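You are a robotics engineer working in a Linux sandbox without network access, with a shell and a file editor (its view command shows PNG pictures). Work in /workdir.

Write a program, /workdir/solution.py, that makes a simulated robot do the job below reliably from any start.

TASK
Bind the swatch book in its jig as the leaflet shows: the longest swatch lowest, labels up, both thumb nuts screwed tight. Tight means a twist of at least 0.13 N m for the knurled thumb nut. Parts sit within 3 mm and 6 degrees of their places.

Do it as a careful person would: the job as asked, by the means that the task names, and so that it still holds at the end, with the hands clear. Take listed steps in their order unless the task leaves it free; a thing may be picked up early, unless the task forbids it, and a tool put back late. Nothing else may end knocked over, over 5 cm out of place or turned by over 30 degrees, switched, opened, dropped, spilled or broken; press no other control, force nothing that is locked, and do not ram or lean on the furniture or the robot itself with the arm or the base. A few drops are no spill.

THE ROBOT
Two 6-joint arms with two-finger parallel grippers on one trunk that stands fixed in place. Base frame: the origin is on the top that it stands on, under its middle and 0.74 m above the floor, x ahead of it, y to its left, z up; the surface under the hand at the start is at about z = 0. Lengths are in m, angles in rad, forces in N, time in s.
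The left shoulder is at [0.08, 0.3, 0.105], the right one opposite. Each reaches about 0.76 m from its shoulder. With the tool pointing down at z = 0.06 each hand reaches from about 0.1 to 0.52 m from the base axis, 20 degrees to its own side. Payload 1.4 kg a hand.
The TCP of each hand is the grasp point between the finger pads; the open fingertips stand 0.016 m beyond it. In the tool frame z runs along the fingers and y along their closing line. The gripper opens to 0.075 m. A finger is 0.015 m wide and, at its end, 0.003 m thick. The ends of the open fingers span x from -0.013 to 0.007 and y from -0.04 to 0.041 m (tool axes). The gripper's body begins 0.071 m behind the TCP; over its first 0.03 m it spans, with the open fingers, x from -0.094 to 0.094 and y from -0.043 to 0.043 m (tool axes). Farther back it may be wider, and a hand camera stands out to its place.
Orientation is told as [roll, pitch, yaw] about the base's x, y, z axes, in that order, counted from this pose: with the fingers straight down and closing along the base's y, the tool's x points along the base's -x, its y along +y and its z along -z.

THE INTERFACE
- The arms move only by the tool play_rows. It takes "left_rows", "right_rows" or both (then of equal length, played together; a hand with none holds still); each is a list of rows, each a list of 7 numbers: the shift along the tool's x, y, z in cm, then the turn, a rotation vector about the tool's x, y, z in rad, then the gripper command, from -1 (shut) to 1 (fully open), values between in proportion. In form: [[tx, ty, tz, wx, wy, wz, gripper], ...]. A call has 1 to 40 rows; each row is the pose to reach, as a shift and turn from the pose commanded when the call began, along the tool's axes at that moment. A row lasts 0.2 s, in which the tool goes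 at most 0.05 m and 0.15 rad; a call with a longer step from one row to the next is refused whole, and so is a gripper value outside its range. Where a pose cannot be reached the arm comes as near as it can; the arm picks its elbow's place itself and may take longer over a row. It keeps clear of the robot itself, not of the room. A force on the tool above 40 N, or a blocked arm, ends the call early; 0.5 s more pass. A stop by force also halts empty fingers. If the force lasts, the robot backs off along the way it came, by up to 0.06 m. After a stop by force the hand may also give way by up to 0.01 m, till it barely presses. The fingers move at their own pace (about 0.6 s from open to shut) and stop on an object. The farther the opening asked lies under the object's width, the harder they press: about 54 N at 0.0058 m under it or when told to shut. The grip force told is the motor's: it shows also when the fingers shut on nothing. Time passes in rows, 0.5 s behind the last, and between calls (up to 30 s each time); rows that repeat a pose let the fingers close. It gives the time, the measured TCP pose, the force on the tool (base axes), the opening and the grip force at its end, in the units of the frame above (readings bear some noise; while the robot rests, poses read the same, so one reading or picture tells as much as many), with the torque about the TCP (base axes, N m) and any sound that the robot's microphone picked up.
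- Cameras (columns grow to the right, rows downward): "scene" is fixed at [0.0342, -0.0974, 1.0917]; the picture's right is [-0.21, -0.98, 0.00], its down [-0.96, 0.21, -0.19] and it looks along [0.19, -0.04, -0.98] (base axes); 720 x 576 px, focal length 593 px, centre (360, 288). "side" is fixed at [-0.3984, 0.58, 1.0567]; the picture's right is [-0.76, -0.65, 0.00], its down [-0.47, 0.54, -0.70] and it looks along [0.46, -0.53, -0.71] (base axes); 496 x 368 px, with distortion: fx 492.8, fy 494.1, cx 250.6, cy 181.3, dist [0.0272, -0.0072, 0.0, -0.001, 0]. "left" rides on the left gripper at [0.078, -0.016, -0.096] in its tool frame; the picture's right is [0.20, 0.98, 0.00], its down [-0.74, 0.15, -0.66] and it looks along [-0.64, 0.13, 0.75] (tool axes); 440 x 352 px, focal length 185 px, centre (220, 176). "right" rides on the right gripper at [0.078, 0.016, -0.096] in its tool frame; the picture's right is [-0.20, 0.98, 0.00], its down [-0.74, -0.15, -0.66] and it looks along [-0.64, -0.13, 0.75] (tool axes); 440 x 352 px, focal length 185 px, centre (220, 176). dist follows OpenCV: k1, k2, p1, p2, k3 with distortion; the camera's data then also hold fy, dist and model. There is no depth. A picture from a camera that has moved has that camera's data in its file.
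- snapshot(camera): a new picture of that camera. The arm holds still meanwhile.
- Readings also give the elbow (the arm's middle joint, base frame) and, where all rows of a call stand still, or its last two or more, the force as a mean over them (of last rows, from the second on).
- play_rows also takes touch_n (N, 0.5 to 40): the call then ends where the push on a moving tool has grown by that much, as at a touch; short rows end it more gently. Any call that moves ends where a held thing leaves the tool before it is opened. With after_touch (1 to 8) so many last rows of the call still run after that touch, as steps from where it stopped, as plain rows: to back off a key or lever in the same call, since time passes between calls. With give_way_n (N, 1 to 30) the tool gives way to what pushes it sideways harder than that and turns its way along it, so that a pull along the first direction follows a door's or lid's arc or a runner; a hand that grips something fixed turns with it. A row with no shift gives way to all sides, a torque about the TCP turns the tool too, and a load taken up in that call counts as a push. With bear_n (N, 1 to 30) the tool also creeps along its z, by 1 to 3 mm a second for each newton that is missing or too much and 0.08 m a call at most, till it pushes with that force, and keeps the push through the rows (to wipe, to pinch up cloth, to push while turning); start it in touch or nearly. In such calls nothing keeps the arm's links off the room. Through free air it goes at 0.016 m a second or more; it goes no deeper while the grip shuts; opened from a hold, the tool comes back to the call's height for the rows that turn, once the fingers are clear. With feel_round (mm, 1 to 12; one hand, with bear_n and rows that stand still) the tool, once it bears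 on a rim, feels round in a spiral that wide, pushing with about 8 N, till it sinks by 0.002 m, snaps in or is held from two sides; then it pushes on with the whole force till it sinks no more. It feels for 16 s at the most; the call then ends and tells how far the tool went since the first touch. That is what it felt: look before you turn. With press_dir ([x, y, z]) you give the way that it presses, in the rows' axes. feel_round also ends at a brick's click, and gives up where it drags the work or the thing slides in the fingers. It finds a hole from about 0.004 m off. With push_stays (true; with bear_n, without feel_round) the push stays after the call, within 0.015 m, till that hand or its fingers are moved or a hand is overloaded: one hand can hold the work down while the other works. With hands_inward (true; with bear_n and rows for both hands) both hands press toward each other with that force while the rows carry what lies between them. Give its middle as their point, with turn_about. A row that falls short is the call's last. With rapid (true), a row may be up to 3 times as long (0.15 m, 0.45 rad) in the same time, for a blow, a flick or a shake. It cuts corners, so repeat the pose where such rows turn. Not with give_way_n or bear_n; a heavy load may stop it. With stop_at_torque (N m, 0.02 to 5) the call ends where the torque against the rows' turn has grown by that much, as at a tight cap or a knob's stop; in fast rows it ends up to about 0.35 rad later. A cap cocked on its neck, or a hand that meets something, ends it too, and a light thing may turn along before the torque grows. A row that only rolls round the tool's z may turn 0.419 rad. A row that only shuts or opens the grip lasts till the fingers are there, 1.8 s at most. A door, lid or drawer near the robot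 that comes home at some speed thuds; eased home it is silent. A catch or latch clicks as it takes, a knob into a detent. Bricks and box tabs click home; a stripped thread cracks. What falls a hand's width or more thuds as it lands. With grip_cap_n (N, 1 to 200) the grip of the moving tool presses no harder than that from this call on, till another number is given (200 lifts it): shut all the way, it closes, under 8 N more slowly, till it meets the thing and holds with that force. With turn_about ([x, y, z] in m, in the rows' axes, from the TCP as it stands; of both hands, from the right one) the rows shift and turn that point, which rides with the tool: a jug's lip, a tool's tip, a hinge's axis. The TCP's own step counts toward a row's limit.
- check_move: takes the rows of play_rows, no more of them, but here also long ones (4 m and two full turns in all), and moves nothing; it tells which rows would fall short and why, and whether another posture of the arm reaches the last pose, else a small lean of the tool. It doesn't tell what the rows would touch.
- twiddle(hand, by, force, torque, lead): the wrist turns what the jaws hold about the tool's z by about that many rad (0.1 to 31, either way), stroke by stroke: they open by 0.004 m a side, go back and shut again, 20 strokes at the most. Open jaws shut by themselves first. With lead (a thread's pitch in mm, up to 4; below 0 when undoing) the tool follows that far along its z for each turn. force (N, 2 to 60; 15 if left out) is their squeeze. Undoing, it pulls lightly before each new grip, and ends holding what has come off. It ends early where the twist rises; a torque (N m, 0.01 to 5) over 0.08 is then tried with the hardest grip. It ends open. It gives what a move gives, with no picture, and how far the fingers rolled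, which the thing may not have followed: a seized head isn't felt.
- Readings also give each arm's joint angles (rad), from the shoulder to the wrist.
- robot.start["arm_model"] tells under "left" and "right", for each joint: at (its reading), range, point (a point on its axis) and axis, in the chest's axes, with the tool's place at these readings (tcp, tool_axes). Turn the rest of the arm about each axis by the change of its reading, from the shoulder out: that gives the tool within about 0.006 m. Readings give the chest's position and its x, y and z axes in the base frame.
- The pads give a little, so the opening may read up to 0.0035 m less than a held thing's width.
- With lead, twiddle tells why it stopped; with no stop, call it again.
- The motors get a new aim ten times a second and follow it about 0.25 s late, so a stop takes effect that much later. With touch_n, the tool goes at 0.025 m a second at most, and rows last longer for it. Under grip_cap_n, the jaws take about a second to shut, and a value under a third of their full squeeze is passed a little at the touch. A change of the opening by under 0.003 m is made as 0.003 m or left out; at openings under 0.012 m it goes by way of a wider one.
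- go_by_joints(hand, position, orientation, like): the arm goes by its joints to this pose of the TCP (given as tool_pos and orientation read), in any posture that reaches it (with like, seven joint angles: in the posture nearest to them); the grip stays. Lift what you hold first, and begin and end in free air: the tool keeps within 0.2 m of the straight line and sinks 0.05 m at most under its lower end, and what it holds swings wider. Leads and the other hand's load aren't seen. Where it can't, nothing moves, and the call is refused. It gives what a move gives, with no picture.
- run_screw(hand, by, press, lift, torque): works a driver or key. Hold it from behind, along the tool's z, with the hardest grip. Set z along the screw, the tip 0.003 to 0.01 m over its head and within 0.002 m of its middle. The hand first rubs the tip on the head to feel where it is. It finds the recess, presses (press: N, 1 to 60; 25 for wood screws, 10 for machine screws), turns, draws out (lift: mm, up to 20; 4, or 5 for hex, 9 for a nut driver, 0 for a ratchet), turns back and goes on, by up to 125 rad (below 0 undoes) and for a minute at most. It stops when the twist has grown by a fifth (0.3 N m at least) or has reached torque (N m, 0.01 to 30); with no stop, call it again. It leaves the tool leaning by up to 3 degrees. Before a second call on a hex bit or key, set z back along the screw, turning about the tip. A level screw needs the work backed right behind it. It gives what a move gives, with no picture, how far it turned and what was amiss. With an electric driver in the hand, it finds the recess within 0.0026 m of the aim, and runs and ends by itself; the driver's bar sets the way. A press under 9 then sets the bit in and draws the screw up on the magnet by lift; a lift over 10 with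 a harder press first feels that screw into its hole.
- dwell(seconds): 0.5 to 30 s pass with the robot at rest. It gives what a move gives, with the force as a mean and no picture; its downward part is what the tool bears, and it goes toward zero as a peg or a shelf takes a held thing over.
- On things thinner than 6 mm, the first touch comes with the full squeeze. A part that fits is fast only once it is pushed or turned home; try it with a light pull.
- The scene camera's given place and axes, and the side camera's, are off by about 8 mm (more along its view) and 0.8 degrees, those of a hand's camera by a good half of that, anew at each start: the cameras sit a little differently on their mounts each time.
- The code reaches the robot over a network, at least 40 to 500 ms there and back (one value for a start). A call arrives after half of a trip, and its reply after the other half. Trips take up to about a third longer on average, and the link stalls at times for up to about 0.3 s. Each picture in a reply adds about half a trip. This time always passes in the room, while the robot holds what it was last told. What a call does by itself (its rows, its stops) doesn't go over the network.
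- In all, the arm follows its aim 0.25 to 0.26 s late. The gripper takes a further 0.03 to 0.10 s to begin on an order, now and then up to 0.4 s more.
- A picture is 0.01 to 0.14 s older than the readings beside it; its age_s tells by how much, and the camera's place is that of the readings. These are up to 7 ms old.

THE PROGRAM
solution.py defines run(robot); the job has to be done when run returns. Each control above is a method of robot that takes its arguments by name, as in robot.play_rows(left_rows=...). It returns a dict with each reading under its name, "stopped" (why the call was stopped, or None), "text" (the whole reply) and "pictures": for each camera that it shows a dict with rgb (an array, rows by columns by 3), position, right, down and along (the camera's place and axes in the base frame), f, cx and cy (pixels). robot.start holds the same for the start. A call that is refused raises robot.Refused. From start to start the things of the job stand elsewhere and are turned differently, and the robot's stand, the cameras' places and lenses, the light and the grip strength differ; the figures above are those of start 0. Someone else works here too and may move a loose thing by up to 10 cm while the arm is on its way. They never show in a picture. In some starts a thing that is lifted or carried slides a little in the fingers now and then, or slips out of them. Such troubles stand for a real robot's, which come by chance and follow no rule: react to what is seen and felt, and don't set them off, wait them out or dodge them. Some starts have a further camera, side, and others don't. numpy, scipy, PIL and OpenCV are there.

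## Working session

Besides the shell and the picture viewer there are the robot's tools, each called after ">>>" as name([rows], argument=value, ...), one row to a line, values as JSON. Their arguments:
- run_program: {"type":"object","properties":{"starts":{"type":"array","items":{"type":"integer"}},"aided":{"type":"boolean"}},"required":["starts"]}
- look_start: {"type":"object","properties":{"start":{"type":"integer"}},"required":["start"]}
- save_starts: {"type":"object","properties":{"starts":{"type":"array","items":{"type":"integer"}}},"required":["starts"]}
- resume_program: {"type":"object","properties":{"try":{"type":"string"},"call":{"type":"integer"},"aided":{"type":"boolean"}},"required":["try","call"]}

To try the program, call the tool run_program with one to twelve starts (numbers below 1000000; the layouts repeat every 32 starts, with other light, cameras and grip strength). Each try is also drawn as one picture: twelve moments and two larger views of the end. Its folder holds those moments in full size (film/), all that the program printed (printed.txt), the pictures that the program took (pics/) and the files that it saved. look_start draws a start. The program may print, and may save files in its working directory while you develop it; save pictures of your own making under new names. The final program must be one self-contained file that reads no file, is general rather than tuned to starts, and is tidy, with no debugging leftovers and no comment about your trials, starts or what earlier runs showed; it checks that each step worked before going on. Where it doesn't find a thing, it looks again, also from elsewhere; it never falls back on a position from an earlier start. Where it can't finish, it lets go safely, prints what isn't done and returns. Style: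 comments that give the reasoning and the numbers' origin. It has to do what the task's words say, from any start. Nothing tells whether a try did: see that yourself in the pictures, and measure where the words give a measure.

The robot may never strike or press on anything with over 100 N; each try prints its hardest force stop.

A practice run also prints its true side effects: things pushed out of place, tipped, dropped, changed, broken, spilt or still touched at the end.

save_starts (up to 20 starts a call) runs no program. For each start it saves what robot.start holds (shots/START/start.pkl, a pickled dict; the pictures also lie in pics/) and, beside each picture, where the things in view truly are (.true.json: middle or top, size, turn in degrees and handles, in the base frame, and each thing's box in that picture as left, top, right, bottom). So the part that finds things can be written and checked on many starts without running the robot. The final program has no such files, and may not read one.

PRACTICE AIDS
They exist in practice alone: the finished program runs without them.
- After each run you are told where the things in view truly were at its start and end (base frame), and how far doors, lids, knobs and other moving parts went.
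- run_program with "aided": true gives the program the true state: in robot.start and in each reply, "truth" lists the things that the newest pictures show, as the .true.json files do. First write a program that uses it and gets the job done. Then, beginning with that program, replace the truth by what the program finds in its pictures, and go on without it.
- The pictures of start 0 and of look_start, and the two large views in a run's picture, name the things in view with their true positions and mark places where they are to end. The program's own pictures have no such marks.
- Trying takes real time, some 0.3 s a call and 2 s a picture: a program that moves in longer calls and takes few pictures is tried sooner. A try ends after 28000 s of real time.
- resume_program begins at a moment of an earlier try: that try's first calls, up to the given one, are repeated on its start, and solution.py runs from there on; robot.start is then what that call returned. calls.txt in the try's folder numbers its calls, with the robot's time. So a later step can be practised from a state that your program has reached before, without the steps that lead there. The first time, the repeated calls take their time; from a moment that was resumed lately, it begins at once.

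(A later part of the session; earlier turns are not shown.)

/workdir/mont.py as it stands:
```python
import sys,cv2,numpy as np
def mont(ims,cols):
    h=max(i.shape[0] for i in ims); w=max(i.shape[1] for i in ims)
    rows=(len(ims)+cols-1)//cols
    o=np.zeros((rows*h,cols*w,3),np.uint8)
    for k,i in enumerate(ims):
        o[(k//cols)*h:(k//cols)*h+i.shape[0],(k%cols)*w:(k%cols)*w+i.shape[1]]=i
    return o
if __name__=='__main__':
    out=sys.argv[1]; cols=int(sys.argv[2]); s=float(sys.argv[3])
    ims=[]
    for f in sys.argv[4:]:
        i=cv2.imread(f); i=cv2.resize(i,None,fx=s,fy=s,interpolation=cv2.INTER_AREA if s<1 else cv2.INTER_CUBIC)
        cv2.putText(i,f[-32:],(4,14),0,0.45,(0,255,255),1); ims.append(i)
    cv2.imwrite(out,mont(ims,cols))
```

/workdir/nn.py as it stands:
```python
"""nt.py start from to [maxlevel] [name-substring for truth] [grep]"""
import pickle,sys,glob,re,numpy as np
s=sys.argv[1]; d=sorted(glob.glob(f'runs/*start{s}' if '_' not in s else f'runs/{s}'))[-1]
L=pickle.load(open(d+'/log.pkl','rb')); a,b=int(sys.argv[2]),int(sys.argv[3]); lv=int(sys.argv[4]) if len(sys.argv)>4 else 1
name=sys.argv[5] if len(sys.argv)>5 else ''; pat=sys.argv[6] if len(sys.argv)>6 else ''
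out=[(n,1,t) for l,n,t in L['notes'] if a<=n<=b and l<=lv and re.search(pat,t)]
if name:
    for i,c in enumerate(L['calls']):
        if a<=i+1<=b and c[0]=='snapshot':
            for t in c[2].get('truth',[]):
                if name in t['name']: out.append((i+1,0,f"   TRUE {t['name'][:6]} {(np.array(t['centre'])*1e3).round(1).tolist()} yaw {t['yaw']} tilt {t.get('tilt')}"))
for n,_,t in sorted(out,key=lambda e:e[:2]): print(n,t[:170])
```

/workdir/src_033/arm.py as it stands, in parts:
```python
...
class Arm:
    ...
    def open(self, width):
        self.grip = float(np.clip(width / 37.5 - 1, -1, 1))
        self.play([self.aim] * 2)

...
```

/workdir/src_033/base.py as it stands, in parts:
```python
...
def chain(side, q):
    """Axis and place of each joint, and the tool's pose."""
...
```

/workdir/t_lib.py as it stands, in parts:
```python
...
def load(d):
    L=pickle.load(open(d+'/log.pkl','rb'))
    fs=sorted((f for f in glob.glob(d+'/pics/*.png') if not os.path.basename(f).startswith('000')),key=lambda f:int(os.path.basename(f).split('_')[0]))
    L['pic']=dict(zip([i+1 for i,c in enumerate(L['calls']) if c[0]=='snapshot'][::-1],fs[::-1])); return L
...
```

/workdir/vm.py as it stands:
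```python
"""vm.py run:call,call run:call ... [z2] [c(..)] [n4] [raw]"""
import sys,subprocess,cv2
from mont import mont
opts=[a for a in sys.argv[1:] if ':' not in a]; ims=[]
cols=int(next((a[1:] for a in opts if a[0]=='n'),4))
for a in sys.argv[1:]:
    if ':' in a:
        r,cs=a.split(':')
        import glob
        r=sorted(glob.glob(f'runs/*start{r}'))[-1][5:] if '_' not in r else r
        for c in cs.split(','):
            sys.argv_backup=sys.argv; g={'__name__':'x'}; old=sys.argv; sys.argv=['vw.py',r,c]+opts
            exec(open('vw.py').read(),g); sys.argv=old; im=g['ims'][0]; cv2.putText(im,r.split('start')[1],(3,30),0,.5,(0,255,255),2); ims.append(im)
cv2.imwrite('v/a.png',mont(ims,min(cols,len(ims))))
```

```bash
cd /workdir && python nn.py 034_start1034 90 100 1 | grep PICK; python nn.py 034_start1034 115 168 2 | grep -v "find\|held\|jig" | cut -c1-200; python nn.py 034_start1034 373 470 0; python - <<'EOF'
import pickle
L=pickle.load(open('/workdir/runs/034_start1034/log.pkl','rb'))
for n in (126,127,128,145,162):
    c=L['calls'][n-1]
    if c[0]=='play_rows': print(n,c[2]['right_joint angles'],c[2]['right_tool_pos'],c[2]['right_orientation'],c[2]['left_tool_pos'])
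EOF
```

```text
115    go [621.7 1085.5 -1514.9 542.7 -195.0 702.2] miss [-4.5 -9.7 -8.5 7.1 8.7 -8.8] lead [5.0 15.4 -26.2 20.9 -13.8 8.2]
116    go [4.2 21.0 2.6 -4.7 -8.6 11.2] miss [-2.8 -14.5 20.2 -9.3 4.7 -10.3] lead [5.0 15.4 26.1 -21.2 -13.8 8.2]
117   trim [0.08 -1.65 0.08 -1.31] h 9.5
118    nudge [-3.3 9.0 8.6] came [-1.96 14.8 -31.8 13.8 7.1 11.1] kick [30.0 30.0 30.0]
118   trim [0.65 0.49 0.65 0.37] h 9.6
119    nudge [2.5 1.84 -0.00] came [-2.4 -12.8 26.7 -1.93 5.6 0.06] kick [33.9 32.7 30.0]
119   trim [-2.3 -1.84 -2.3 -1.91] h 7.8
120    nudge [-11.6 -9.1 -0.00] came [-1.19 1.19 -3.7 -20.7 -5.9 1.60] kick [38.0 30.0 30.0]
120   trim [0.90 2.5 0.90 2.4] h 8.4
121    nudge [11.4 -3.3 -7.4] came [0.16 -1.83 4.3 13.6 -5.0 -5.3] kick [40.2 34.5 30.0]
121   trim [-0.39 -0.94 -0.39 -1.05] h 8.2
122    nudge [-6.3 7.0 -0.00] came [0.67 -0.84 7.7 -11.9 3.6 -0.92] kick [30.0 27.4 32.9]
122   trim [0.54 0.30 0.54 0.24] h 6.8
123    nudge [4.0 3.4 -0.00] came [-1.59 -2.2 4.7 1.58 6.9 0.57] kick [37.1 32.1 32.9]
123   trim [-0.68 -0.20 -0.68 -0.24] h 6.5
124    nudge [-4.1 -7.4 -0.00] came [0.12 7.0 -13.2 6.6 -4.9 0.14] kick [22.1 32.1 32.9]
124   trim [-0.66 -0.17 -0.66 -0.21] h 7.4
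125    nudge [-4.3 -2.4 -0.00] came [1.05 3.5 -8.9 3.6 -2.4 0.09] kick [30.1 35.5 32.9]
125   trim [0.01 0.11 0.01 0.05] h 8.0
126   trim [0.20 -0.19 0.20 -0.25] h 8.0
127    go [0.00 32.4 0.00 0.00 0.00 0.00] miss [0.29 -15.1 -3.3 2.9 -1.17 -0.22] lead [-1.22 0.09 6.9 3.1 1.49 1.55]
127   enter 0.00 0.00 depth -0.42 at [0.80 -0.44 0.42 0.46 0.61 -0.16] F [-3.9 -5.4 -1.20]
128   enter 0.00 0.00 depth 0.46 at [0.15 -7.2 -0.46 -2.7 0.64 -1.17] F [-5.0 -7.3 -2.1]
129    go [0.00 22.0 0.00 0.00 0.00 0.00] miss [-0.19 -25.2 6.2 -3.3 -3.0 -1.98] lead [-1.22 0.09 6.9 3.1 1.49 1.55]
129   enter 0.00 0.00 depth 1.05 at [0.74 -7.3 -1.05 -2.8 0.38 -1.22] F [-3.9 -6.6 -0.80]
130   enter 0.00 0.00 depth 0.41 at [1.15 -9.4 -0.41 -3.7 0.03 -1.86] F [-3.0 -5.6 0.50]
132   enter 0.00 0.00 depth 0.34 at [1.07 -9.3 -0.34 -3.6 -0.01 -1.83] F [-2.9 -4.8 1.00]
132 MISS black swatch 0.00 0.00
133    go [0.00 -15.0 0.00 0.00 0.00 0.00] miss [-1.96 12.9 1.98 -1.84 1.78 -0.38] lead [-1.22 -11.9 6.9 3.1 1.49 1.55]
134    go [2.0 -15.6 2.5 -33.0 23.9 -13.5] miss [1.25 5.5 15.7 3.3 -1.06 3.8] lead [7.8 -20.9 12.9 -14.7 20.1 -15.5]
135   trim [-0.26 -3.5 -0.26 -3.9] h 0.42
136    go [0.00 -13.2 0.00 0.00 0.00 0.00] miss [-1.20 11.5 3.1 -4.9 -3.7 0.10] lead [-1.65 -24.8 -4.1 1.93 1.86 0.21]
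136   trim [0.15 -2.9 0.15 -3.3] h 0.55
137    go [0.00 -12.9 0.00 0.00 0.00 0.00] miss [-2.8 6.8 -2.8 1.70 0.30 -0.36] lead [-1.65 -32.8 -4.1 1.93 1.86 0.21]
137   trim [0.04 -3.3 0.04 -3.7] h 3.5
138    nudge [-13.6 15.7 -7.0] came [0.19 7.5 -13.6 -10.7 15.9 -10.8] kick [38.1 27.2 32.9]
138   trim [1.07 1.35 1.07 1.50] h 4.6
139    nudge [9.5 -0.00 6.3] came [0.47 -3.2 5.6 17.4 1.68 8.9] kick [40.4 35.5 26.5]
139   trim [-2.0 -1.97 -2.0 -2.1] h 3.9
140    nudge [-13.3 -7.5 -0.00] came [-0.62 2.2 -5.7 -9.9 -5.8 0.11] kick [42.3 35.5 27.6]
140   trim [-0.25 0.38 -0.25 0.29] h 4.9
141    nudge [0.00 -1.80 -5.4] came [-0.46 0.58 -1.16 1.40 -3.4 -5.4] kick [47.1 38.0 27.6]
141   trim [0.35 -0.37 0.35 -0.41] h 5.0
142    nudge [-0.00 8.2 -0.00] came [-0.81 -4.6 8.1 -3.3 10.2 -1.43] kick [47.1 26.9 27.7]
142   trim [-0.05 -0.21 -0.06 -0.18] h 4.8
143   trim [-0.41 0.36 -0.41 0.40] h 4.8
144    nudge [0.00 -8.6 0.00] came [0.28 6.9 -15.0 7.2 -8.4 -0.30] kick [47.1 35.7 27.7]
144   trim [0.12 0.13 0.12 0.16] h 5.6
145    go [0.00 27.3 0.00 0.00 0.00 0.00] miss [0.15 -34.1 14.8 -7.4 -1.62 1.62] lead [-1.65 -29.9 14.6 -7.2 1.86 0.21]
145   enter 1.50 0.00 depth -4.8 at [2.5 0.17 4.8 1.28 -0.18 0.03] F [2.3 5.7 2.0]
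146   enter 1.50 0.00 depth -4.0 at [3.6 -3.3 4.0 -0.32 -0.90 -0.65] F [-0.80 -0.80 -0.80]
147    go [0.00 31.5 0.00 0.00 0.00 0.00] miss [-0.19 -40.1 24.9 -9.8 -2.6 0.23] lead [-1.65 -29.9 14.6 -7.2 1.86 0.21]
147   enter 1.50 0.00 depth -0.73 at [2.8 -5.4 0.73 -1.18 -0.61 -0.72] F [3.5 5.7 3.4]
148   enter 1.50 0.00 depth -0.03 at [5.5 -6.8 0.03 -1.84 -2.1 -1.88] F [3.0 6.4 4.0]
150   enter 1.50 0.00 depth 0.14 at [5.4 -6.9 -0.14 -1.87 -1.87 -1.89] F [4.7 7.6 5.7]
150 MISS black swatch 1.50 0.00
151    go [0.00 -14.5 0.00 0.00 0.00 0.00] miss [-0.86 -13.2 22.7 -10.6 -0.12 0.13] lead [-1.65 -41.9 14.6 -7.2 1.86 0.21]
152    go [8.5 17.6 -32.4 10.0 27.7 -5.5] miss [-1.33 -8.9 13.9 0.98 2.5 -3.5] lead [6.9 -20.6 -11.5 9.3 20.8 -18.2]
153   trim [0.97 -4.5 0.96 -4.8] h 7.7
154    nudge [-14.8 16.0 -2.6] came [-2.3 -0.88 1.42 -19.2 11.7 -5.0] kick [47.1 24.2 27.7]
154   trim [2.1 0.25 2.1 0.29] h 8.0
155    nudge [8.0 7.8 5.7] came [-1.69 0.82 -2.0 13.3 8.6 7.2] kick [32.4 30.2 23.0]
155   trim [-1.07 -1.21 -1.07 -1.27] h 7.7
156    nudge [-8.6 -0.00 -0.00] came [-1.59 -1.21 1.29 -12.1 2.0 -0.10] kick [40.9 36.0 24.4]
156   trim [0.39 1.44 0.39 1.40] h 8.0
157    nudge [7.2 -7.3 -0.00] came [0.19 9.7 -31.1 26.8 -8.7 -0.10] kick [25.1 36.0 24.4]
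157   trim [0.09 -0.28 0.08 -0.36] h 11.3
158    nudge [-3.0 6.3 -0.00] came [-0.86 -5.4 8.5 -5.5 2.6 -1.63] kick [35.9 29.1 24.4]
158   trim [0.55 -0.10 0.54 -0.20] h 11.5
159    nudge [0.00 5.2 -0.00] came [-0.10 -1.74 2.6 -1.28 6.3 1.56] kick [32.5 34.3 24.4]
159   trim [-0.10 0.21 -0.10 0.14] h 11.7
160   trim [-0.32 0.60 -0.32 0.51] h 11.7
161    nudge [0.00 -7.5 -4.8] came [-0.03 3.9 -8.8 4.6 -5.6 -5.1] kick [32.5 34.0 24.4]
161   trim [-0.26 0.10 -0.27 0.13] h 12.3
162    go [0.00 42.0 0.00 0.00 0.00 0.00] miss [1.97 -46.8 16.1 -5.2 -1.42 0.06] lead [-1.19 -19.6 14.3 2.6 0.97 1.43]
162   enter -1.50 0.00 depth -10.2 at [-1.19 -0.22 10.2 2.4 0.10 0.05] F [0.40 1.40 2.6]
163   enter -1.50 0.00 depth -9.1 at [-0.71 -5.0 9.1 0.17 -0.32 -0.79] F [-4.4 -5.6 0.10]
164    go [0.00 43.0 0.00 0.00 0.00 0.00] miss [-0.23 -36.1 -1.69 0.69 -3.0 -2.2] lead [-1.19 -19.6 14.3 2.6 0.97 1.43]
164   enter -1.50 0.00 depth -6.3 at [-0.29 -5.4 6.3 -0.48 -0.22 -0.85] F [-5.4 -6.6 -1.10]
165   enter -1.50 0.00 depth -2.4 at [-1.28 -12.5 2.4 -3.4 -0.25 -1.65] F [2.1 3.3 3.0]
167   enter -1.50 0.00 depth -2.4 at [-1.36 -12.5 2.4 -3.4 -0.23 -1.63] F [1.10 2.0 2.5]
167 MISS black swatch -1.50 0.00
168    go [0.00 -9.2 0.00 0.00 0.00 0.00] miss [-1.12 -1.93 25.8 -9.3 -0.23 -0.34] lead [-1.19 -31.6 14.3 2.6 0.97 1.43]
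373 TROUBLE the black swatch does not go in
388 PICK black swatch right cost 3.6 G 2.1 10.0 slant False tip False spot [400.0 -300.0 1.31]
414 PICK black swatch right cost 2.2 G -34.1 -20.0 flip False
429 TROUBLE the black swatch is not where it was
435 PICK black swatch right cost 2.9 G -6.0 -30.0 flip False
470 PUT black swatch [-0.47 -0.81 -0.97 -0.16 -0.01 -0.43]
127 [0.958, 0.932, 0.0, 0.628, 1.445, 1.848, 0.834] [0.3474, 0.0842, 0.0805] [-0.087, -0.297, 0.118] [-0.2117, 0.5752, 0.162]
128 [0.958, 0.941, 0.0, 0.613, 1.48, 1.868, 0.843] [0.3467, 0.0783, 0.0801] [-0.119, -0.293, 0.117] [-0.2117, 0.5754, 0.162]
145 [0.955, 0.927, 0.0, 0.621, 1.449, 1.85, 0.831] [0.3498, 0.0836, 0.0847] [-0.08, -0.304, 0.117] [-0.2118, 0.5759, 0.1619]
162 [0.958, 0.897, 0.0, 0.653, 1.438, 1.841, 0.833] [0.3456, 0.0832, 0.0896] [-0.068, -0.302, 0.115] [-0.2118, 0.5767, 0.1615]
```

```bash
cd /workdir && python vm.py 034_start1051:288,310,321,328,344,353 z2 n3
```

```text
(no output)
```

View /workdir/v/a.png

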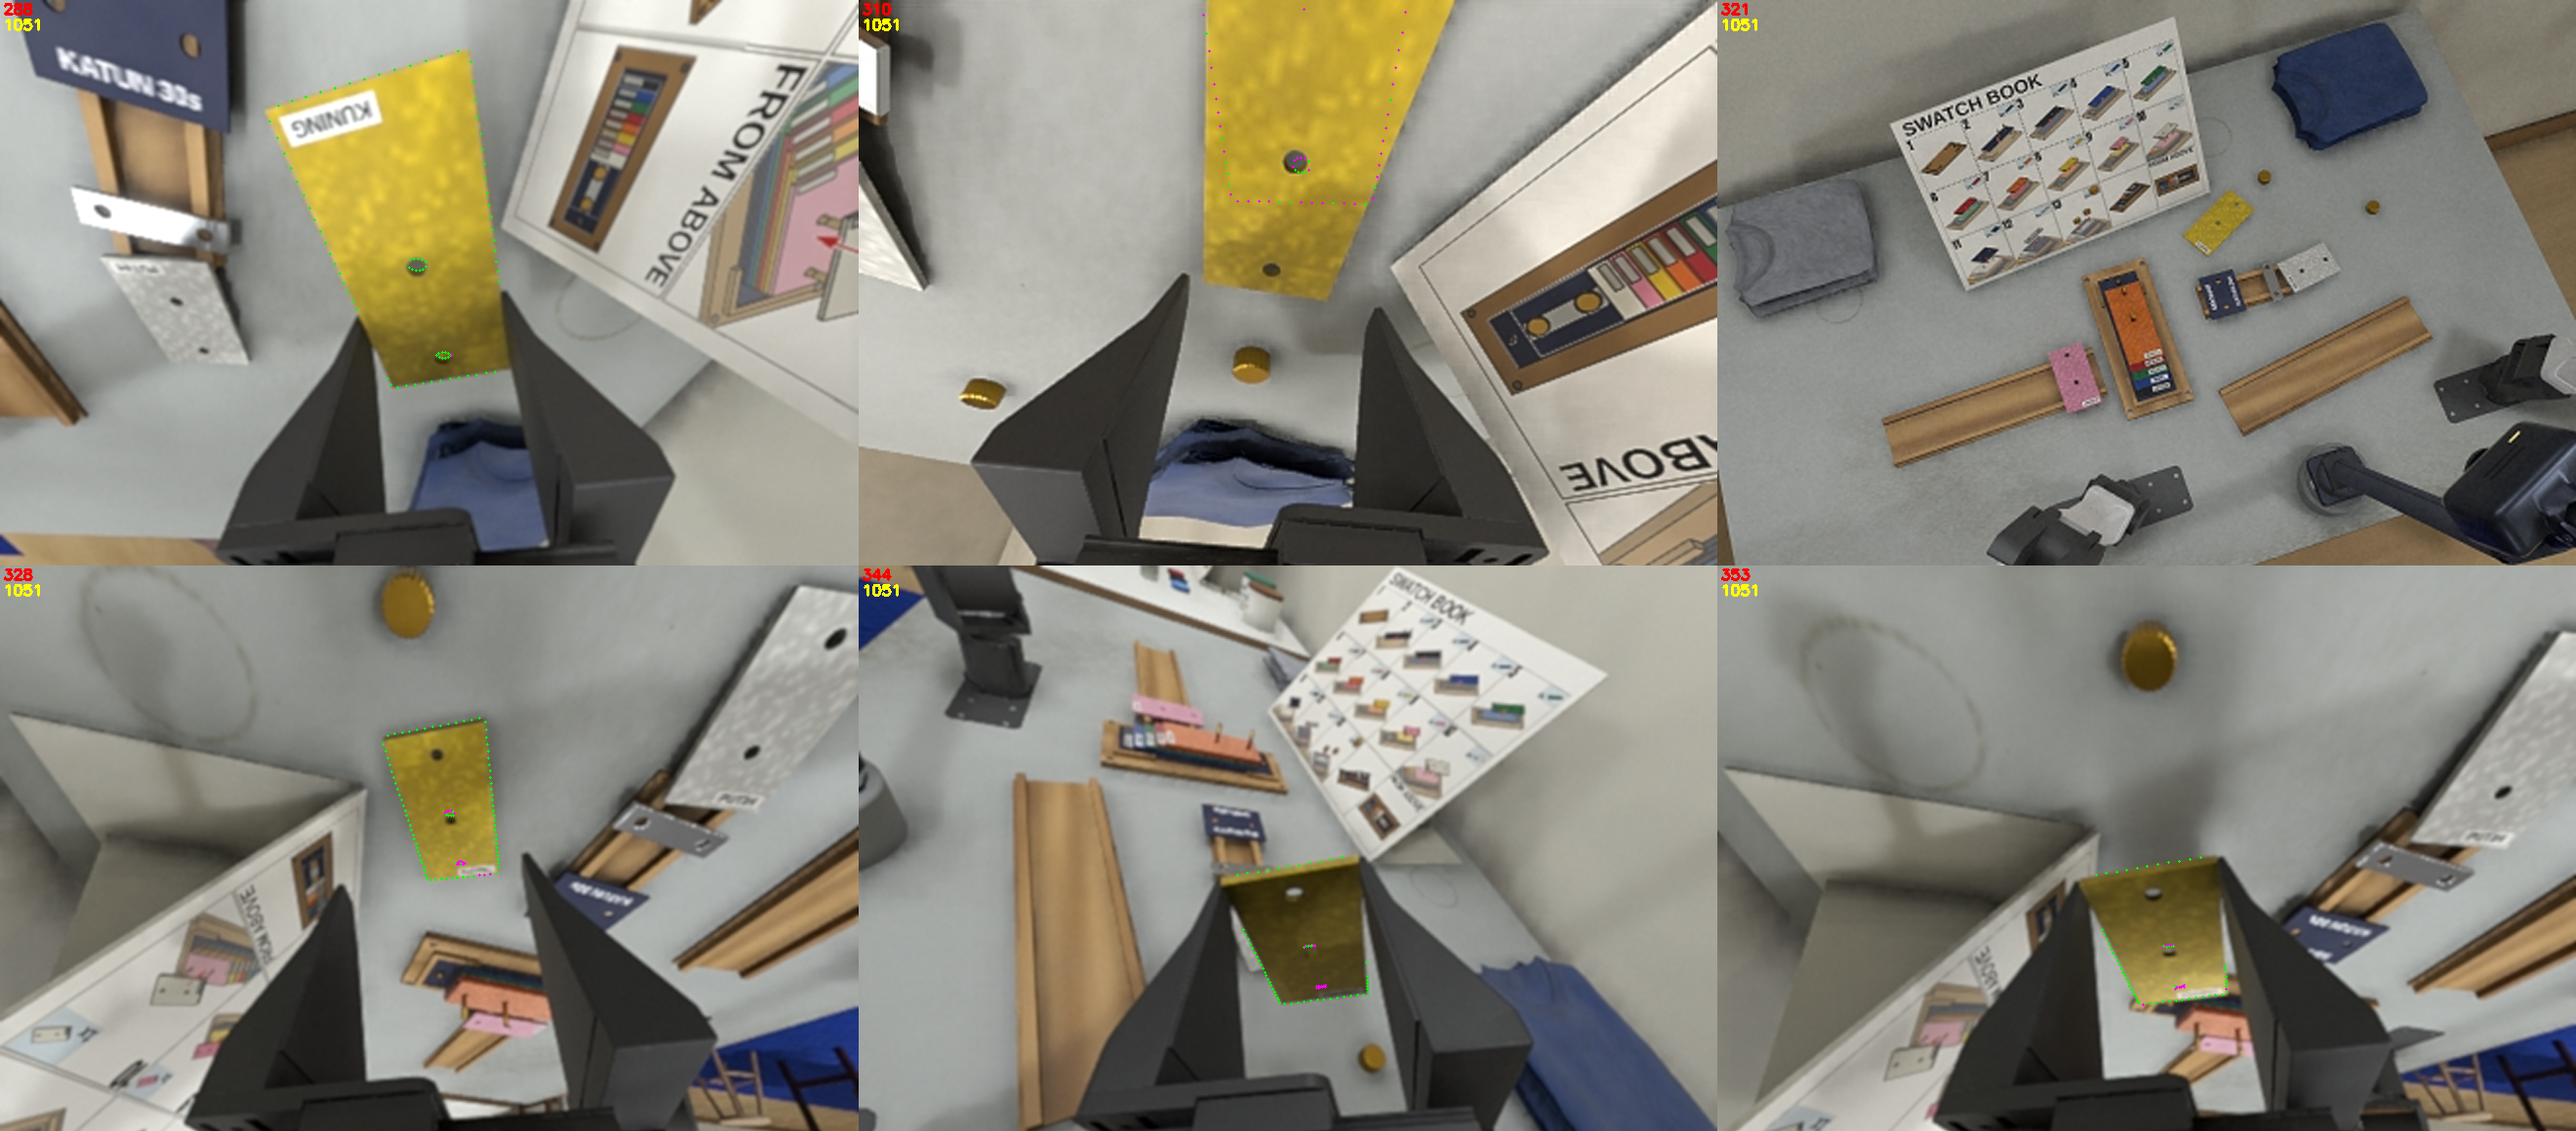

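```bash
cd /workdir && cat > t_q2.py <<'EOF'
from t_lib import *
rows=[]
for d in sorted(glob.glob('runs/03[0134]_*')):
    L=pickle.load(open(d+'/log.pkl','rb')); arm=None; cur=None
    for l,n,t in L['notes']:
        if t.startswith('PICK'): arm='left' if ' left ' in t else 'right'; name=' '.join(t.split()[1:3]); cur=None
        if t.startswith('  enter') and cur is None:
            r=L['calls'][n-1][2]; 
            if arm+'_joint angles' not in r: continue
            j=r[arm+'_joint angles']; cur=[d[5:],name,arm,j[3]-np.pi/2,j[4],j[5]-np.pi/2,0]; rows.append(cur)
        if t.startswith('MISS') and cur and 'nut' not in t: cur[-1]+=1
q=np.array([r[3] for r in rows]); m=np.array([r[-1] for r in rows])
for a,b in zip([-1.2,-.9,-.8,-.75,-.7,-.6,-.5,-.3,0],[-.9,-.8,-.75,-.7,-.6,-.5,-.3,0,2]):
    k=(q>=a)&(q<b); print(a,b,k.sum(),'with miss',(m[k]>0).sum(),'>=3',(m[k]>2).sum())
for r in rows:
    if r[-1]>=2 or r[3]<-0.78: print(*r[:3],np.round(r[3:6],2),r[-1])
EOF
python t_q2.py; python - <<'EOF'
import sys; sys.path.insert(0,'/workdir')
from t_lib import *
L=pickle.load(open('/workdir/runs/034_start1051/log.pkl','rb'))
for n in (343,345,346):
    r=L['calls'][n-1][2]; j=r['right_joint angles']; side=-1
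    q=np.array([-side*j[0],j[1],j[3]-pi/2,j[4],side*(j[5]-pi/2),-side*j[6]])
    print(n,q,chain(side,q)[1].round(),r['right_tool_pos'],r['right_ft_force'],r['stopped'])
EOF
```

```text
-1.2 -0.9 2 with miss 2 >=3 2
-0.9 -0.8 4 with miss 1 >=3 1
-0.8 -0.75 4 with miss 1 >=3 0
-0.75 -0.7 5 with miss 1 >=3 0
-0.7 -0.6 9 with miss 1 >=3 1
-0.6 -0.5 17 with miss 1 >=3 0
-0.5 -0.3 92 with miss 5 >=3 1
-0.3 0 154 with miss 8 >=3 2
0 2 244 with miss 27 >=3 11
030_start112 back board right [ 0.07  1.16 -0.08] 7
030_start267 black swatch right [-0.48  1.38  0.01] 7
030_start298 back board left [ 0.14  1.09 -0.03] 14
030_start298 back board left [ 0.15  1.09 -0.02] 3
030_start298 back board left [0.46 0.76 0.21] 2
030_start298 back board left [ 0.21  1.09 -0.02] 14
030_start298 back board left [ 0.07  1.24 -0.12] 14
030_start298 back board left [0.61 0.59 0.35] 7
030_start298 back board left [ 0.15  1.09 -0.02] 13
030_start298 back board left [0.23 0.94 0.08] 4
030_start298 back board left [ 0.14  1.1  -0.04] 14
030_start298 back board left [-0.14  1.32 -0.12] 7
030_start298 back board left [0.38 0.92 0.09] 14
030_start89 green swatch left [-0.82  1.34  0.27] 0
031_start1001 back board left [-0.81  1.39  0.01] 0
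031_start1002 black swatch right [-0.94  1.45  0.28] 12
031_start246 black swatch right [0.14 1.15 0.02] 5
031_start298 black swatch right [-0.89  1.42  0.27] 0
031_start298 yellow swatch right [-0.85  1.39  0.27] 14
031_start298 binding strip right [-0.53  1.13  0.47] 2
033_start1024 green swatch left [-0.79  1.32  0.3 ] 0
033_start1024 white swatch right [0.13 1.   0.08] 2
033_start1025 back board left [-0.46  1.25  0.02] 2
033_start1025 green swatch left [-0.63  1.33  0.16] 3
033_start1032 binding strip right [0.13 1.15 0.02] 2
034_start1033 binding strip right [-0.03  1.18 -0.02] 2
034_start1034 black swatch right [-0.94  1.44  0.28] 14
034_start1035 back board right [-0.18  1.18 -0.02] 14
343 [-0.46  0.09  0.86  1.45  1.42  0.16] [[  60. -300.  105.]
 [  78. -309.  105.]
 [  99. -319.  368.]
 [ 271. -404.  205.]
 [ 222. -380.  155.]
 [ 222. -380.  155.]] [0.2574, -0.2128, 0.1744] [3.1, -4.5, -2.5] None
345 [-0.46  0.5   0.81  1.51  1.43  0.2 ] [[  60. -300.  105.]
 [  78. -309.  105.]
 [ 191. -365.  337.]
 [ 301. -418.  116.]
 [ 238. -388.   92.]
 [ 238. -388.   92.]] [0.2859, -0.2265, 0.1283] [2.1, 3.3, 15.0] None
346 [-0.46  0.49  0.8   1.52  1.43  0.19] [[  60. -300.  105.]
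 [  78. -309.  105.]
 [ 190. -364.  337.]
 [ 303. -419.  119.]
 [ 240. -389.   95.]
 [ 240. -389.   95.]] [0.2881, -0.2273, 0.1309] [0.9, -0.9, 3.1] stopped in row 9 (right hand): the arm was blocked (forearm on something outside); the commanded pose is now the measured one
```

```bash
cd /workdir && python nn.py 034_start1035 40 125 1 board | cut -c1-170 | grep -v "trim\|^left_\|^right_" | head -90
```

```text
41 PICK back board left cost 0.00 G -40.0 -0.00 flip False
46    TRUE back b [389.0, 260.0, 25.0] yaw -13.0 tilt 0
46   find jig score 0.74 0.73 agree 0.84 0.84 off [-1.00 1.09 -1.02 0.02 0.00 -0.82]
46   jig True 3.8
48    TRUE back b [389.0, 260.0, 25.0] yaw -13.0 tilt 0
48   find jig score 0.67 0.66 agree 0.83 0.83 off [-1.52 -0.33 -0.11 -0.12 0.30 -0.38]
48   jig True 4.1
53    TRUE back b [389.0, 260.0, 25.0] yaw -13.0 tilt 0
53   find back board score 0.81 0.80 agree 0.36 0.77 off [0.25 -5.3 -2.6 1.15 -0.15 -0.51]
55    TRUE back b [389.0, 260.0, 25.0] yaw -13.0 tilt 0
55   find back board score 0.74 0.70 agree 0.76 0.76 off [1.51 0.67 -0.61 0.17 -0.09 -0.09]
57    TRUE back b [389.0, 260.0, 25.0] yaw -13.0 tilt 0
57   find back board score 0.71 0.65 agree 0.76 0.73 off [0.46 0.18 -0.09 -0.03 -0.00 0.07]
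59   down, short 1.36
60   shut 59.1 22.8
61    TRUE back b [389.0, 261.0, 25.0] yaw -13.0 tilt 0
61   find back board score 0.65 0.61 agree 0.89 0.89 off [0.72 0.08 -0.16 -0.40 0.05 -0.07]
61   held [-40.7 0.05 15.8] [-0.44 -0.14 0.06] 0.73
64 SHORT left 0.03 t: 133.4
65 TROUBLE the left arm was stopped: stopped in row 23 (left hand): the held thing left the tool; the commanded pose is now the measured one
71    TRUE back b [317.0, 21.0, 42.0] yaw -81.0 tilt 5
71   find back board score 0.39 0.31 agree 0.37 0.28 off [1.01 -0.83 1.57 -3.7 0.33 -0.01]
71   in place back board off [99.0 99.0 99.0 9900.0 9900.0 9900.0]
75    TRUE back b [317.0, 21.0, 42.0] yaw -81.0 tilt 5
75 scene scene back board 0.88 [362.6 23.0 7.0] 0.16
75 PICK back board right cost 0.10 G -40.0 -0.00 flip False
81    TRUE back b [317.0, 21.0, 42.0] yaw -81.0 tilt 5
81   find jig score 0.72 0.71 agree 0.29 0.72 off [-4.3 -7.2 1.51 -2.0 3.2 -4.9]
81   jig True 1.97
83    TRUE back b [317.0, 21.0, 42.0] yaw -81.0 tilt 5
83   find jig score 0.71 0.70 agree 0.64 0.64 off [0.68 1.40 -0.42 -0.54 0.48 0.30]
83   jig True 2.0
88    TRUE back b [317.0, 21.0, 42.0] yaw -81.0 tilt 5
88   find back board score 0.71 0.70 agree 0.29 0.73 off [0.70 0.33 3.9 -1.60 1.87 -0.29]
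88   find back board score 0.71 0.70 agree 0.31 0.73 off [0.65 0.33 4.0 -1.61 1.86 -0.29]
90    TRUE back b [317.0, 21.0, 42.0] yaw -81.0 tilt 5
90   find back board score 0.62 0.60 agree 0.71 0.71 off [0.20 0.10 1.00 0.42 -0.46 0.02]
90   find back board score 0.62 0.60 agree 0.71 0.71 off [0.15 0.11 1.04 0.41 -0.48 0.02]
92    TRUE back b [317.0, 21.0, 42.0] yaw -81.0 tilt 5
92   find back board score 0.64 0.59 agree 0.91 0.91 off [-0.74 -0.06 0.35 -0.80 -0.12 0.13]
92   find back board score 0.64 0.59 agree 0.91 0.91 off [-0.82 -0.06 0.40 -0.78 -0.15 0.13]
93   down, short 0.95
94   shut 59.6 20.8
95    TRUE back b [317.0, 21.0, 42.0] yaw -81.0 tilt 5
95   find back board score 0.63 0.59 agree 0.89 0.89 off [0.75 0.30 -0.20 -0.70 -0.07 0.17]
95   held [-39.3 0.27 13.3] [0.31 -0.03 -0.15] 1.84
100    TRUE back b [302.0, -1.0, 50.0] yaw -90.0 tilt 1
100   find back board score 0.65 0.60 agree 0.87 0.82 off [0.02 0.01 -0.01 -0.24 -0.04 0.02]
100   held [-39.3 0.28 13.3] [0.41 -0.05 -0.17] 0.31
100   find jig score 0.65 0.58 agree 0.59 0.59 off [0.33 1.11 0.75 0.01 -0.18 0.32]
100   jig True 8.6
102    TRUE back b [301.0, 2.0, 50.0] yaw -90.0 tilt 1
102   find back board score 0.67 0.65 agree 0.91 0.91 off [0.28 -0.06 -0.20 -0.29 0.06 -0.08]
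102   held [-39.4 0.28 13.3] [0.49 -0.07 -0.17] 0.78
102   find jig score 0.67 0.67 agree 0.66 0.68 off [1.14 -0.74 0.10 -0.10 -0.32 -0.15]
102   jig True 11.1
105   enter 0.00 0.00 depth 4.3 at [-0.55 -0.20 -5.0 -0.22 1.87 0.02] F [-4.8 -5.5 1.50]
107   enter 0.00 0.00 depth 4.4 at [-0.28 0.56 -5.2 0.27 2.1 -0.12] F [-6.6 -5.2 2.6]
108    TRUE back b [301.0, 1.0, 38.0] yaw -90.0 tilt 2
108   find back board score 0.66 0.61 agree 0.62 0.59 off [-0.60 0.30 1.24 0.05 -0.81 0.32]
108   held [-39.4 0.30 13.0] [0.51 -0.42 -0.20] 14.2
109   enter 0.00 0.00 depth 4.2 at [-0.06 0.81 -4.9 0.29 1.73 -0.07] F [-6.1 -6.4 3.0]
109 MISS back board 0.00 0.00
112    TRUE back b [304.0, 0.0, 50.0] yaw -90.0 tilt 1
112   find back board score 0.67 0.62 agree 0.88 0.88 off [-0.72 -0.11 -0.39 0.34 1.58 -0.19]
112   slid 26.9
112   held [-38.6 0.22 13.3] [0.24 1.13 -0.02] 0.63
112   find jig score 0.66 0.64 agree 0.49 0.49 off [0.26 0.24 -0.39 0.00 0.20 -0.01]
112   jig False 0.63
116   enter 1.50 0.00 depth 3.8 at [-0.35 0.39 -5.3 0.45 3.6 0.07] F [-2.7 -3.7 3.4]
118   enter 1.50 0.00 depth 3.7 at [-1.32 0.43 -5.5 0.63 4.4 -0.35] F [-5.5 -5.1 3.2]
119    TRUE back b [300.0, 0.0, 38.0] yaw -90.0 tilt 1
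119   find back board score 0.69 0.65 agree 0.27 0.65 off [0.81 0.09 1.90 -0.19 -6.0 0.15]
119   slid 192.9
119   held [-39.5 0.29 11.5] [0.39 -4.8 -0.16] 2.0
120   enter 1.50 0.00 depth 4.4 at [-0.25 0.64 -3.8 0.45 -1.49 -0.23] F [-6.5 -6.1 3.3]
120 MISS back board 1.50 0.00
123    TRUE back b [301.0, 1.0, 49.0] yaw -90.0 tilt 2
123   find back board score 0.64 0.60 agree 0.87 0.87 off [-0.34 -0.19 0.06 -0.20 0.09 -0.23]
123   held [-39.4 0.19 11.6] [0.48 -4.7 -0.02] 1.96
123   find jig score 0.65 0.63 agree 0.67 0.67 off [0.88 -0.03 -0.11 -0.03 0.00 -0.07]
123   jig True 1.35
```

```bash
cd /workdir && python nn.py 034_start1035 120 345 1 board "enter|MISS|PUT|TROUB|PICK|laid" | cut -c1-150 | awk '/TRUE/{t=$0;next} {if(t&&/MISS|PUT/)print t; print}' | head -120; python vm.py 034_start1035:75,81,83,102,108,119 z2 n3
```

```text
120   enter 1.50 0.00 depth 4.4 at [-0.25 0.64 -3.8 0.45 -1.49 -0.23] F [-6.5 -6.1 3.3]
120 MISS back board 1.50 0.00
128   enter -1.50 0.00 depth 0.35 at [-0.94 0.18 -0.48 0.35 0.32 -0.04] F [-4.2 -3.9 3.8]
130   enter -1.50 0.00 depth 4.0 at [-1.53 0.09 -4.5 0.09 1.41 -0.26] F [-4.8 -4.2 2.9]
132   enter -1.50 0.00 depth 3.7 at [-1.49 0.08 -4.4 -0.10 1.59 -0.25] F [-5.0 -5.3 3.3]
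131    TRUE back b [301.0, 0.0, 38.0] yaw -90.0 tilt 2
132 MISS back board -1.50 0.00
142   enter 0.75 -1.30 depth 3.8 at [0.13 -0.87 -5.0 0.12 3.1 -0.29] F [-5.2 -4.0 1.90]
144   enter 0.75 -1.30 depth 3.6 at [-0.30 -0.19 -4.9 0.44 3.4 -0.52] F [-3.9 -3.5 3.6]
146   enter 0.75 -1.30 depth 2.5 at [-1.86 0.04 -3.1 -0.07 1.55 -0.34] F [-4.7 -4.0 4.7]
145    TRUE back b [300.0, 0.0, 38.0] yaw -90.0 tilt 0
146 MISS back board 0.75 -1.30
154   enter -0.75 -1.30 depth 3.3 at [-0.54 -0.74 -3.5 0.24 0.45 -0.29] F [-3.5 -3.5 2.5]
156   enter -0.75 -1.30 depth 3.4 at [-0.62 -0.67 -3.7 0.05 0.68 -0.70] F [-7.0 -5.5 2.7]
158   enter -0.75 -1.30 depth 3.1 at [-0.53 -0.67 -3.6 -0.10 1.37 -0.69] F [-6.9 -5.5 3.3]
157    TRUE back b [301.0, 0.0, 38.0] yaw -90.0 tilt 2
158 MISS back board -0.75 -1.30
165   enter 0.75 1.30 depth -0.60 at [1.33 2.8 -0.68 1.24 3.2 -0.27] F [-6.2 -6.3 2.8]
167   enter 0.75 1.30 depth -0.47 at [0.26 4.8 -1.27 1.88 4.3 -0.50] F [-7.8 -7.8 3.9]
169   enter 0.75 1.30 depth -0.05 at [0.75 4.6 0.71 2.1 -1.66 -0.63] F [-7.3 -7.1 3.1]
168    TRUE back b [301.0, 3.0, 42.0] yaw -91.0 tilt 2
169 MISS back board 0.75 1.30
176   enter -0.75 1.30 depth -0.19 at [-0.16 3.3 0.00 1.36 0.47 -0.03] F [-3.8 -2.6 5.4]
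178   enter -0.75 1.30 depth -0.13 at [-0.68 3.5 -0.58 1.65 1.78 -0.44] F [-5.0 -5.6 4.7]
180   enter -0.75 1.30 depth 0.02 at [-0.50 3.4 0.40 1.35 -1.06 -0.65] F [-6.7 -6.0 4.1]
179    TRUE back b [300.0, 3.0, 42.0] yaw -90.0 tilt 2
180 MISS back board -0.75 1.30
188   enter 2.2 -1.30 depth 2.1 at [1.90 -0.26 -2.5 -0.02 1.01 -0.31] F [-3.7 -3.5 3.3]
190   enter 2.2 -1.30 depth 3.4 at [-0.06 0.25 -4.4 0.04 2.4 -0.39] F [-3.2 -3.2 4.0]
192   enter 2.2 -1.30 depth 4.6 at [-1.98 0.29 -3.9 -0.62 -1.76 -0.61] F [-3.6 -3.1 4.6]
191    TRUE back b [301.0, 0.0, 38.0] yaw -90.0 tilt 2
192 MISS back board 2.2 -1.30
198   enter 2.2 1.30 depth 0.58 at [0.47 2.7 -1.03 -0.15 1.14 -1.32] F [-6.0 -5.8 2.1]
200   enter 2.2 1.30 depth 0.51 at [-1.83 4.6 -1.62 0.61 2.8 -1.71] F [-8.6 -6.7 2.0]
202   enter 2.2 1.30 depth 0.51 at [-1.83 4.6 -1.62 0.61 2.8 -1.71] F [-7.3 -6.1 3.2]
201    TRUE back b [302.0, 5.0, 42.0] yaw -91.0 tilt 2
202 MISS back board 2.2 1.30
212   enter -2.2 -1.30 depth 4.3 at [-3.2 -1.03 -3.6 -0.43 -1.91 -0.18] F [-6.4 -5.2 3.1]
214   enter -2.2 -1.30 depth 4.3 at [-3.5 -0.62 -3.8 -0.00 -1.31 -0.44] F [-4.4 -4.1 3.7]
216   enter -2.2 -1.30 depth 3.2 at [-4.1 -0.40 -4.1 -0.22 2.2 -0.26] F [-4.2 -3.9 3.2]
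215    TRUE back b [301.0, -1.0, 39.0] yaw -90.0 tilt 2
216 MISS back board -2.2 -1.30
224   enter 3.0 0.00 depth 2.2 at [2.2 0.36 -2.7 -0.38 1.20 -0.11] F [-3.5 -2.5 2.3]
226   enter 3.0 0.00 depth 2.1 at [0.50 0.72 -3.0 -0.26 2.3 -0.21] F [-3.5 -3.3 3.7]
228   enter 3.0 0.00 depth 2.8 at [0.36 0.67 -1.53 -0.22 -3.2 -0.37] F [-5.4 -4.1 3.1]
227    TRUE back b [304.0, 0.0, 40.0] yaw -90.0 tilt 3
228 MISS back board 3.0 0.00
235   enter -2.2 1.30 depth 3.1 at [-4.6 0.72 -3.7 -0.38 1.51 -0.21] F [-5.3 -4.0 2.0]
237   enter -2.2 1.30 depth 3.0 at [-4.9 0.67 -4.0 -0.15 2.7 -1.08] F [-4.0 -3.8 3.9]
239   enter -2.2 1.30 depth 2.9 at [-4.9 0.68 -4.0 -0.29 2.8 -1.09] F [-3.8 -4.0 4.5]
238    TRUE back b [301.0, 0.0, 40.0] yaw -91.0 tilt 2
239 MISS back board -2.2 1.30
256   enter -3.0 0.00 depth 2.7 at [-4.2 -0.12 -3.8 0.54 2.7 -0.79] F [-6.2 -4.8 3.0]
258   enter -3.0 0.00 depth 2.6 at [-5.0 0.77 -4.1 0.73 3.7 -0.97] F [-8.8 -8.2 2.6]
260   enter -3.0 0.00 depth 2.6 at [-5.1 0.64 -3.9 0.59 3.3 -1.01] F [-7.8 -7.7 3.3]
259    TRUE back b [301.0, 0.0, 40.0] yaw -91.0 tilt 2
260 MISS back board -3.0 0.00
273   enter 0.00 -2.6 depth 3.1 at [-2.6 -1.80 -4.1 0.27 2.5 -0.48] F [-6.8 -6.0 1.00]
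275   enter 0.00 -2.6 depth 3.0 at [-4.2 -1.00 -4.4 0.50 3.4 -0.56] F [-6.1 -5.7 2.6]
277   enter 0.00 -2.6 depth 3.1 at [-4.1 -0.98 -4.3 0.47 2.9 -0.54] F [-6.7 -4.6 2.8]
276    TRUE back b [301.0, -1.0, 40.0] yaw -90.0 tilt 2
277 MISS back board 0.00 -2.6
278 TROUBLE the back board does not go in
286 PICK black swatch right cost 0.24 G -2.1 -10.0 flip False
312   enter 0.00 0.00 depth 4.4 at [0.11 -0.37 -4.4 -1.01 1.31 -0.24] F [-3.7 -2.8 0.50]
313   enter 0.00 0.00 depth 5.3 at [1.46 -0.29 -5.3 -1.23 0.81 -0.86] F [-1.90 -1.20 0.00]
315   enter 0.00 0.00 depth 5.1 at [0.87 -0.12 -5.1 -1.20 1.05 -0.91] F [-0.80 -2.1 0.50]
314    TRUE back b [302.0, -1.0, 35.0] yaw -90.0 tilt 0
316 PUT black swatch [-1.14 -0.48 -0.21 0.27 0.49 -0.19]
321 PICK blue swatch left cost 0.34 G -2.1 -10.0 flip False
```

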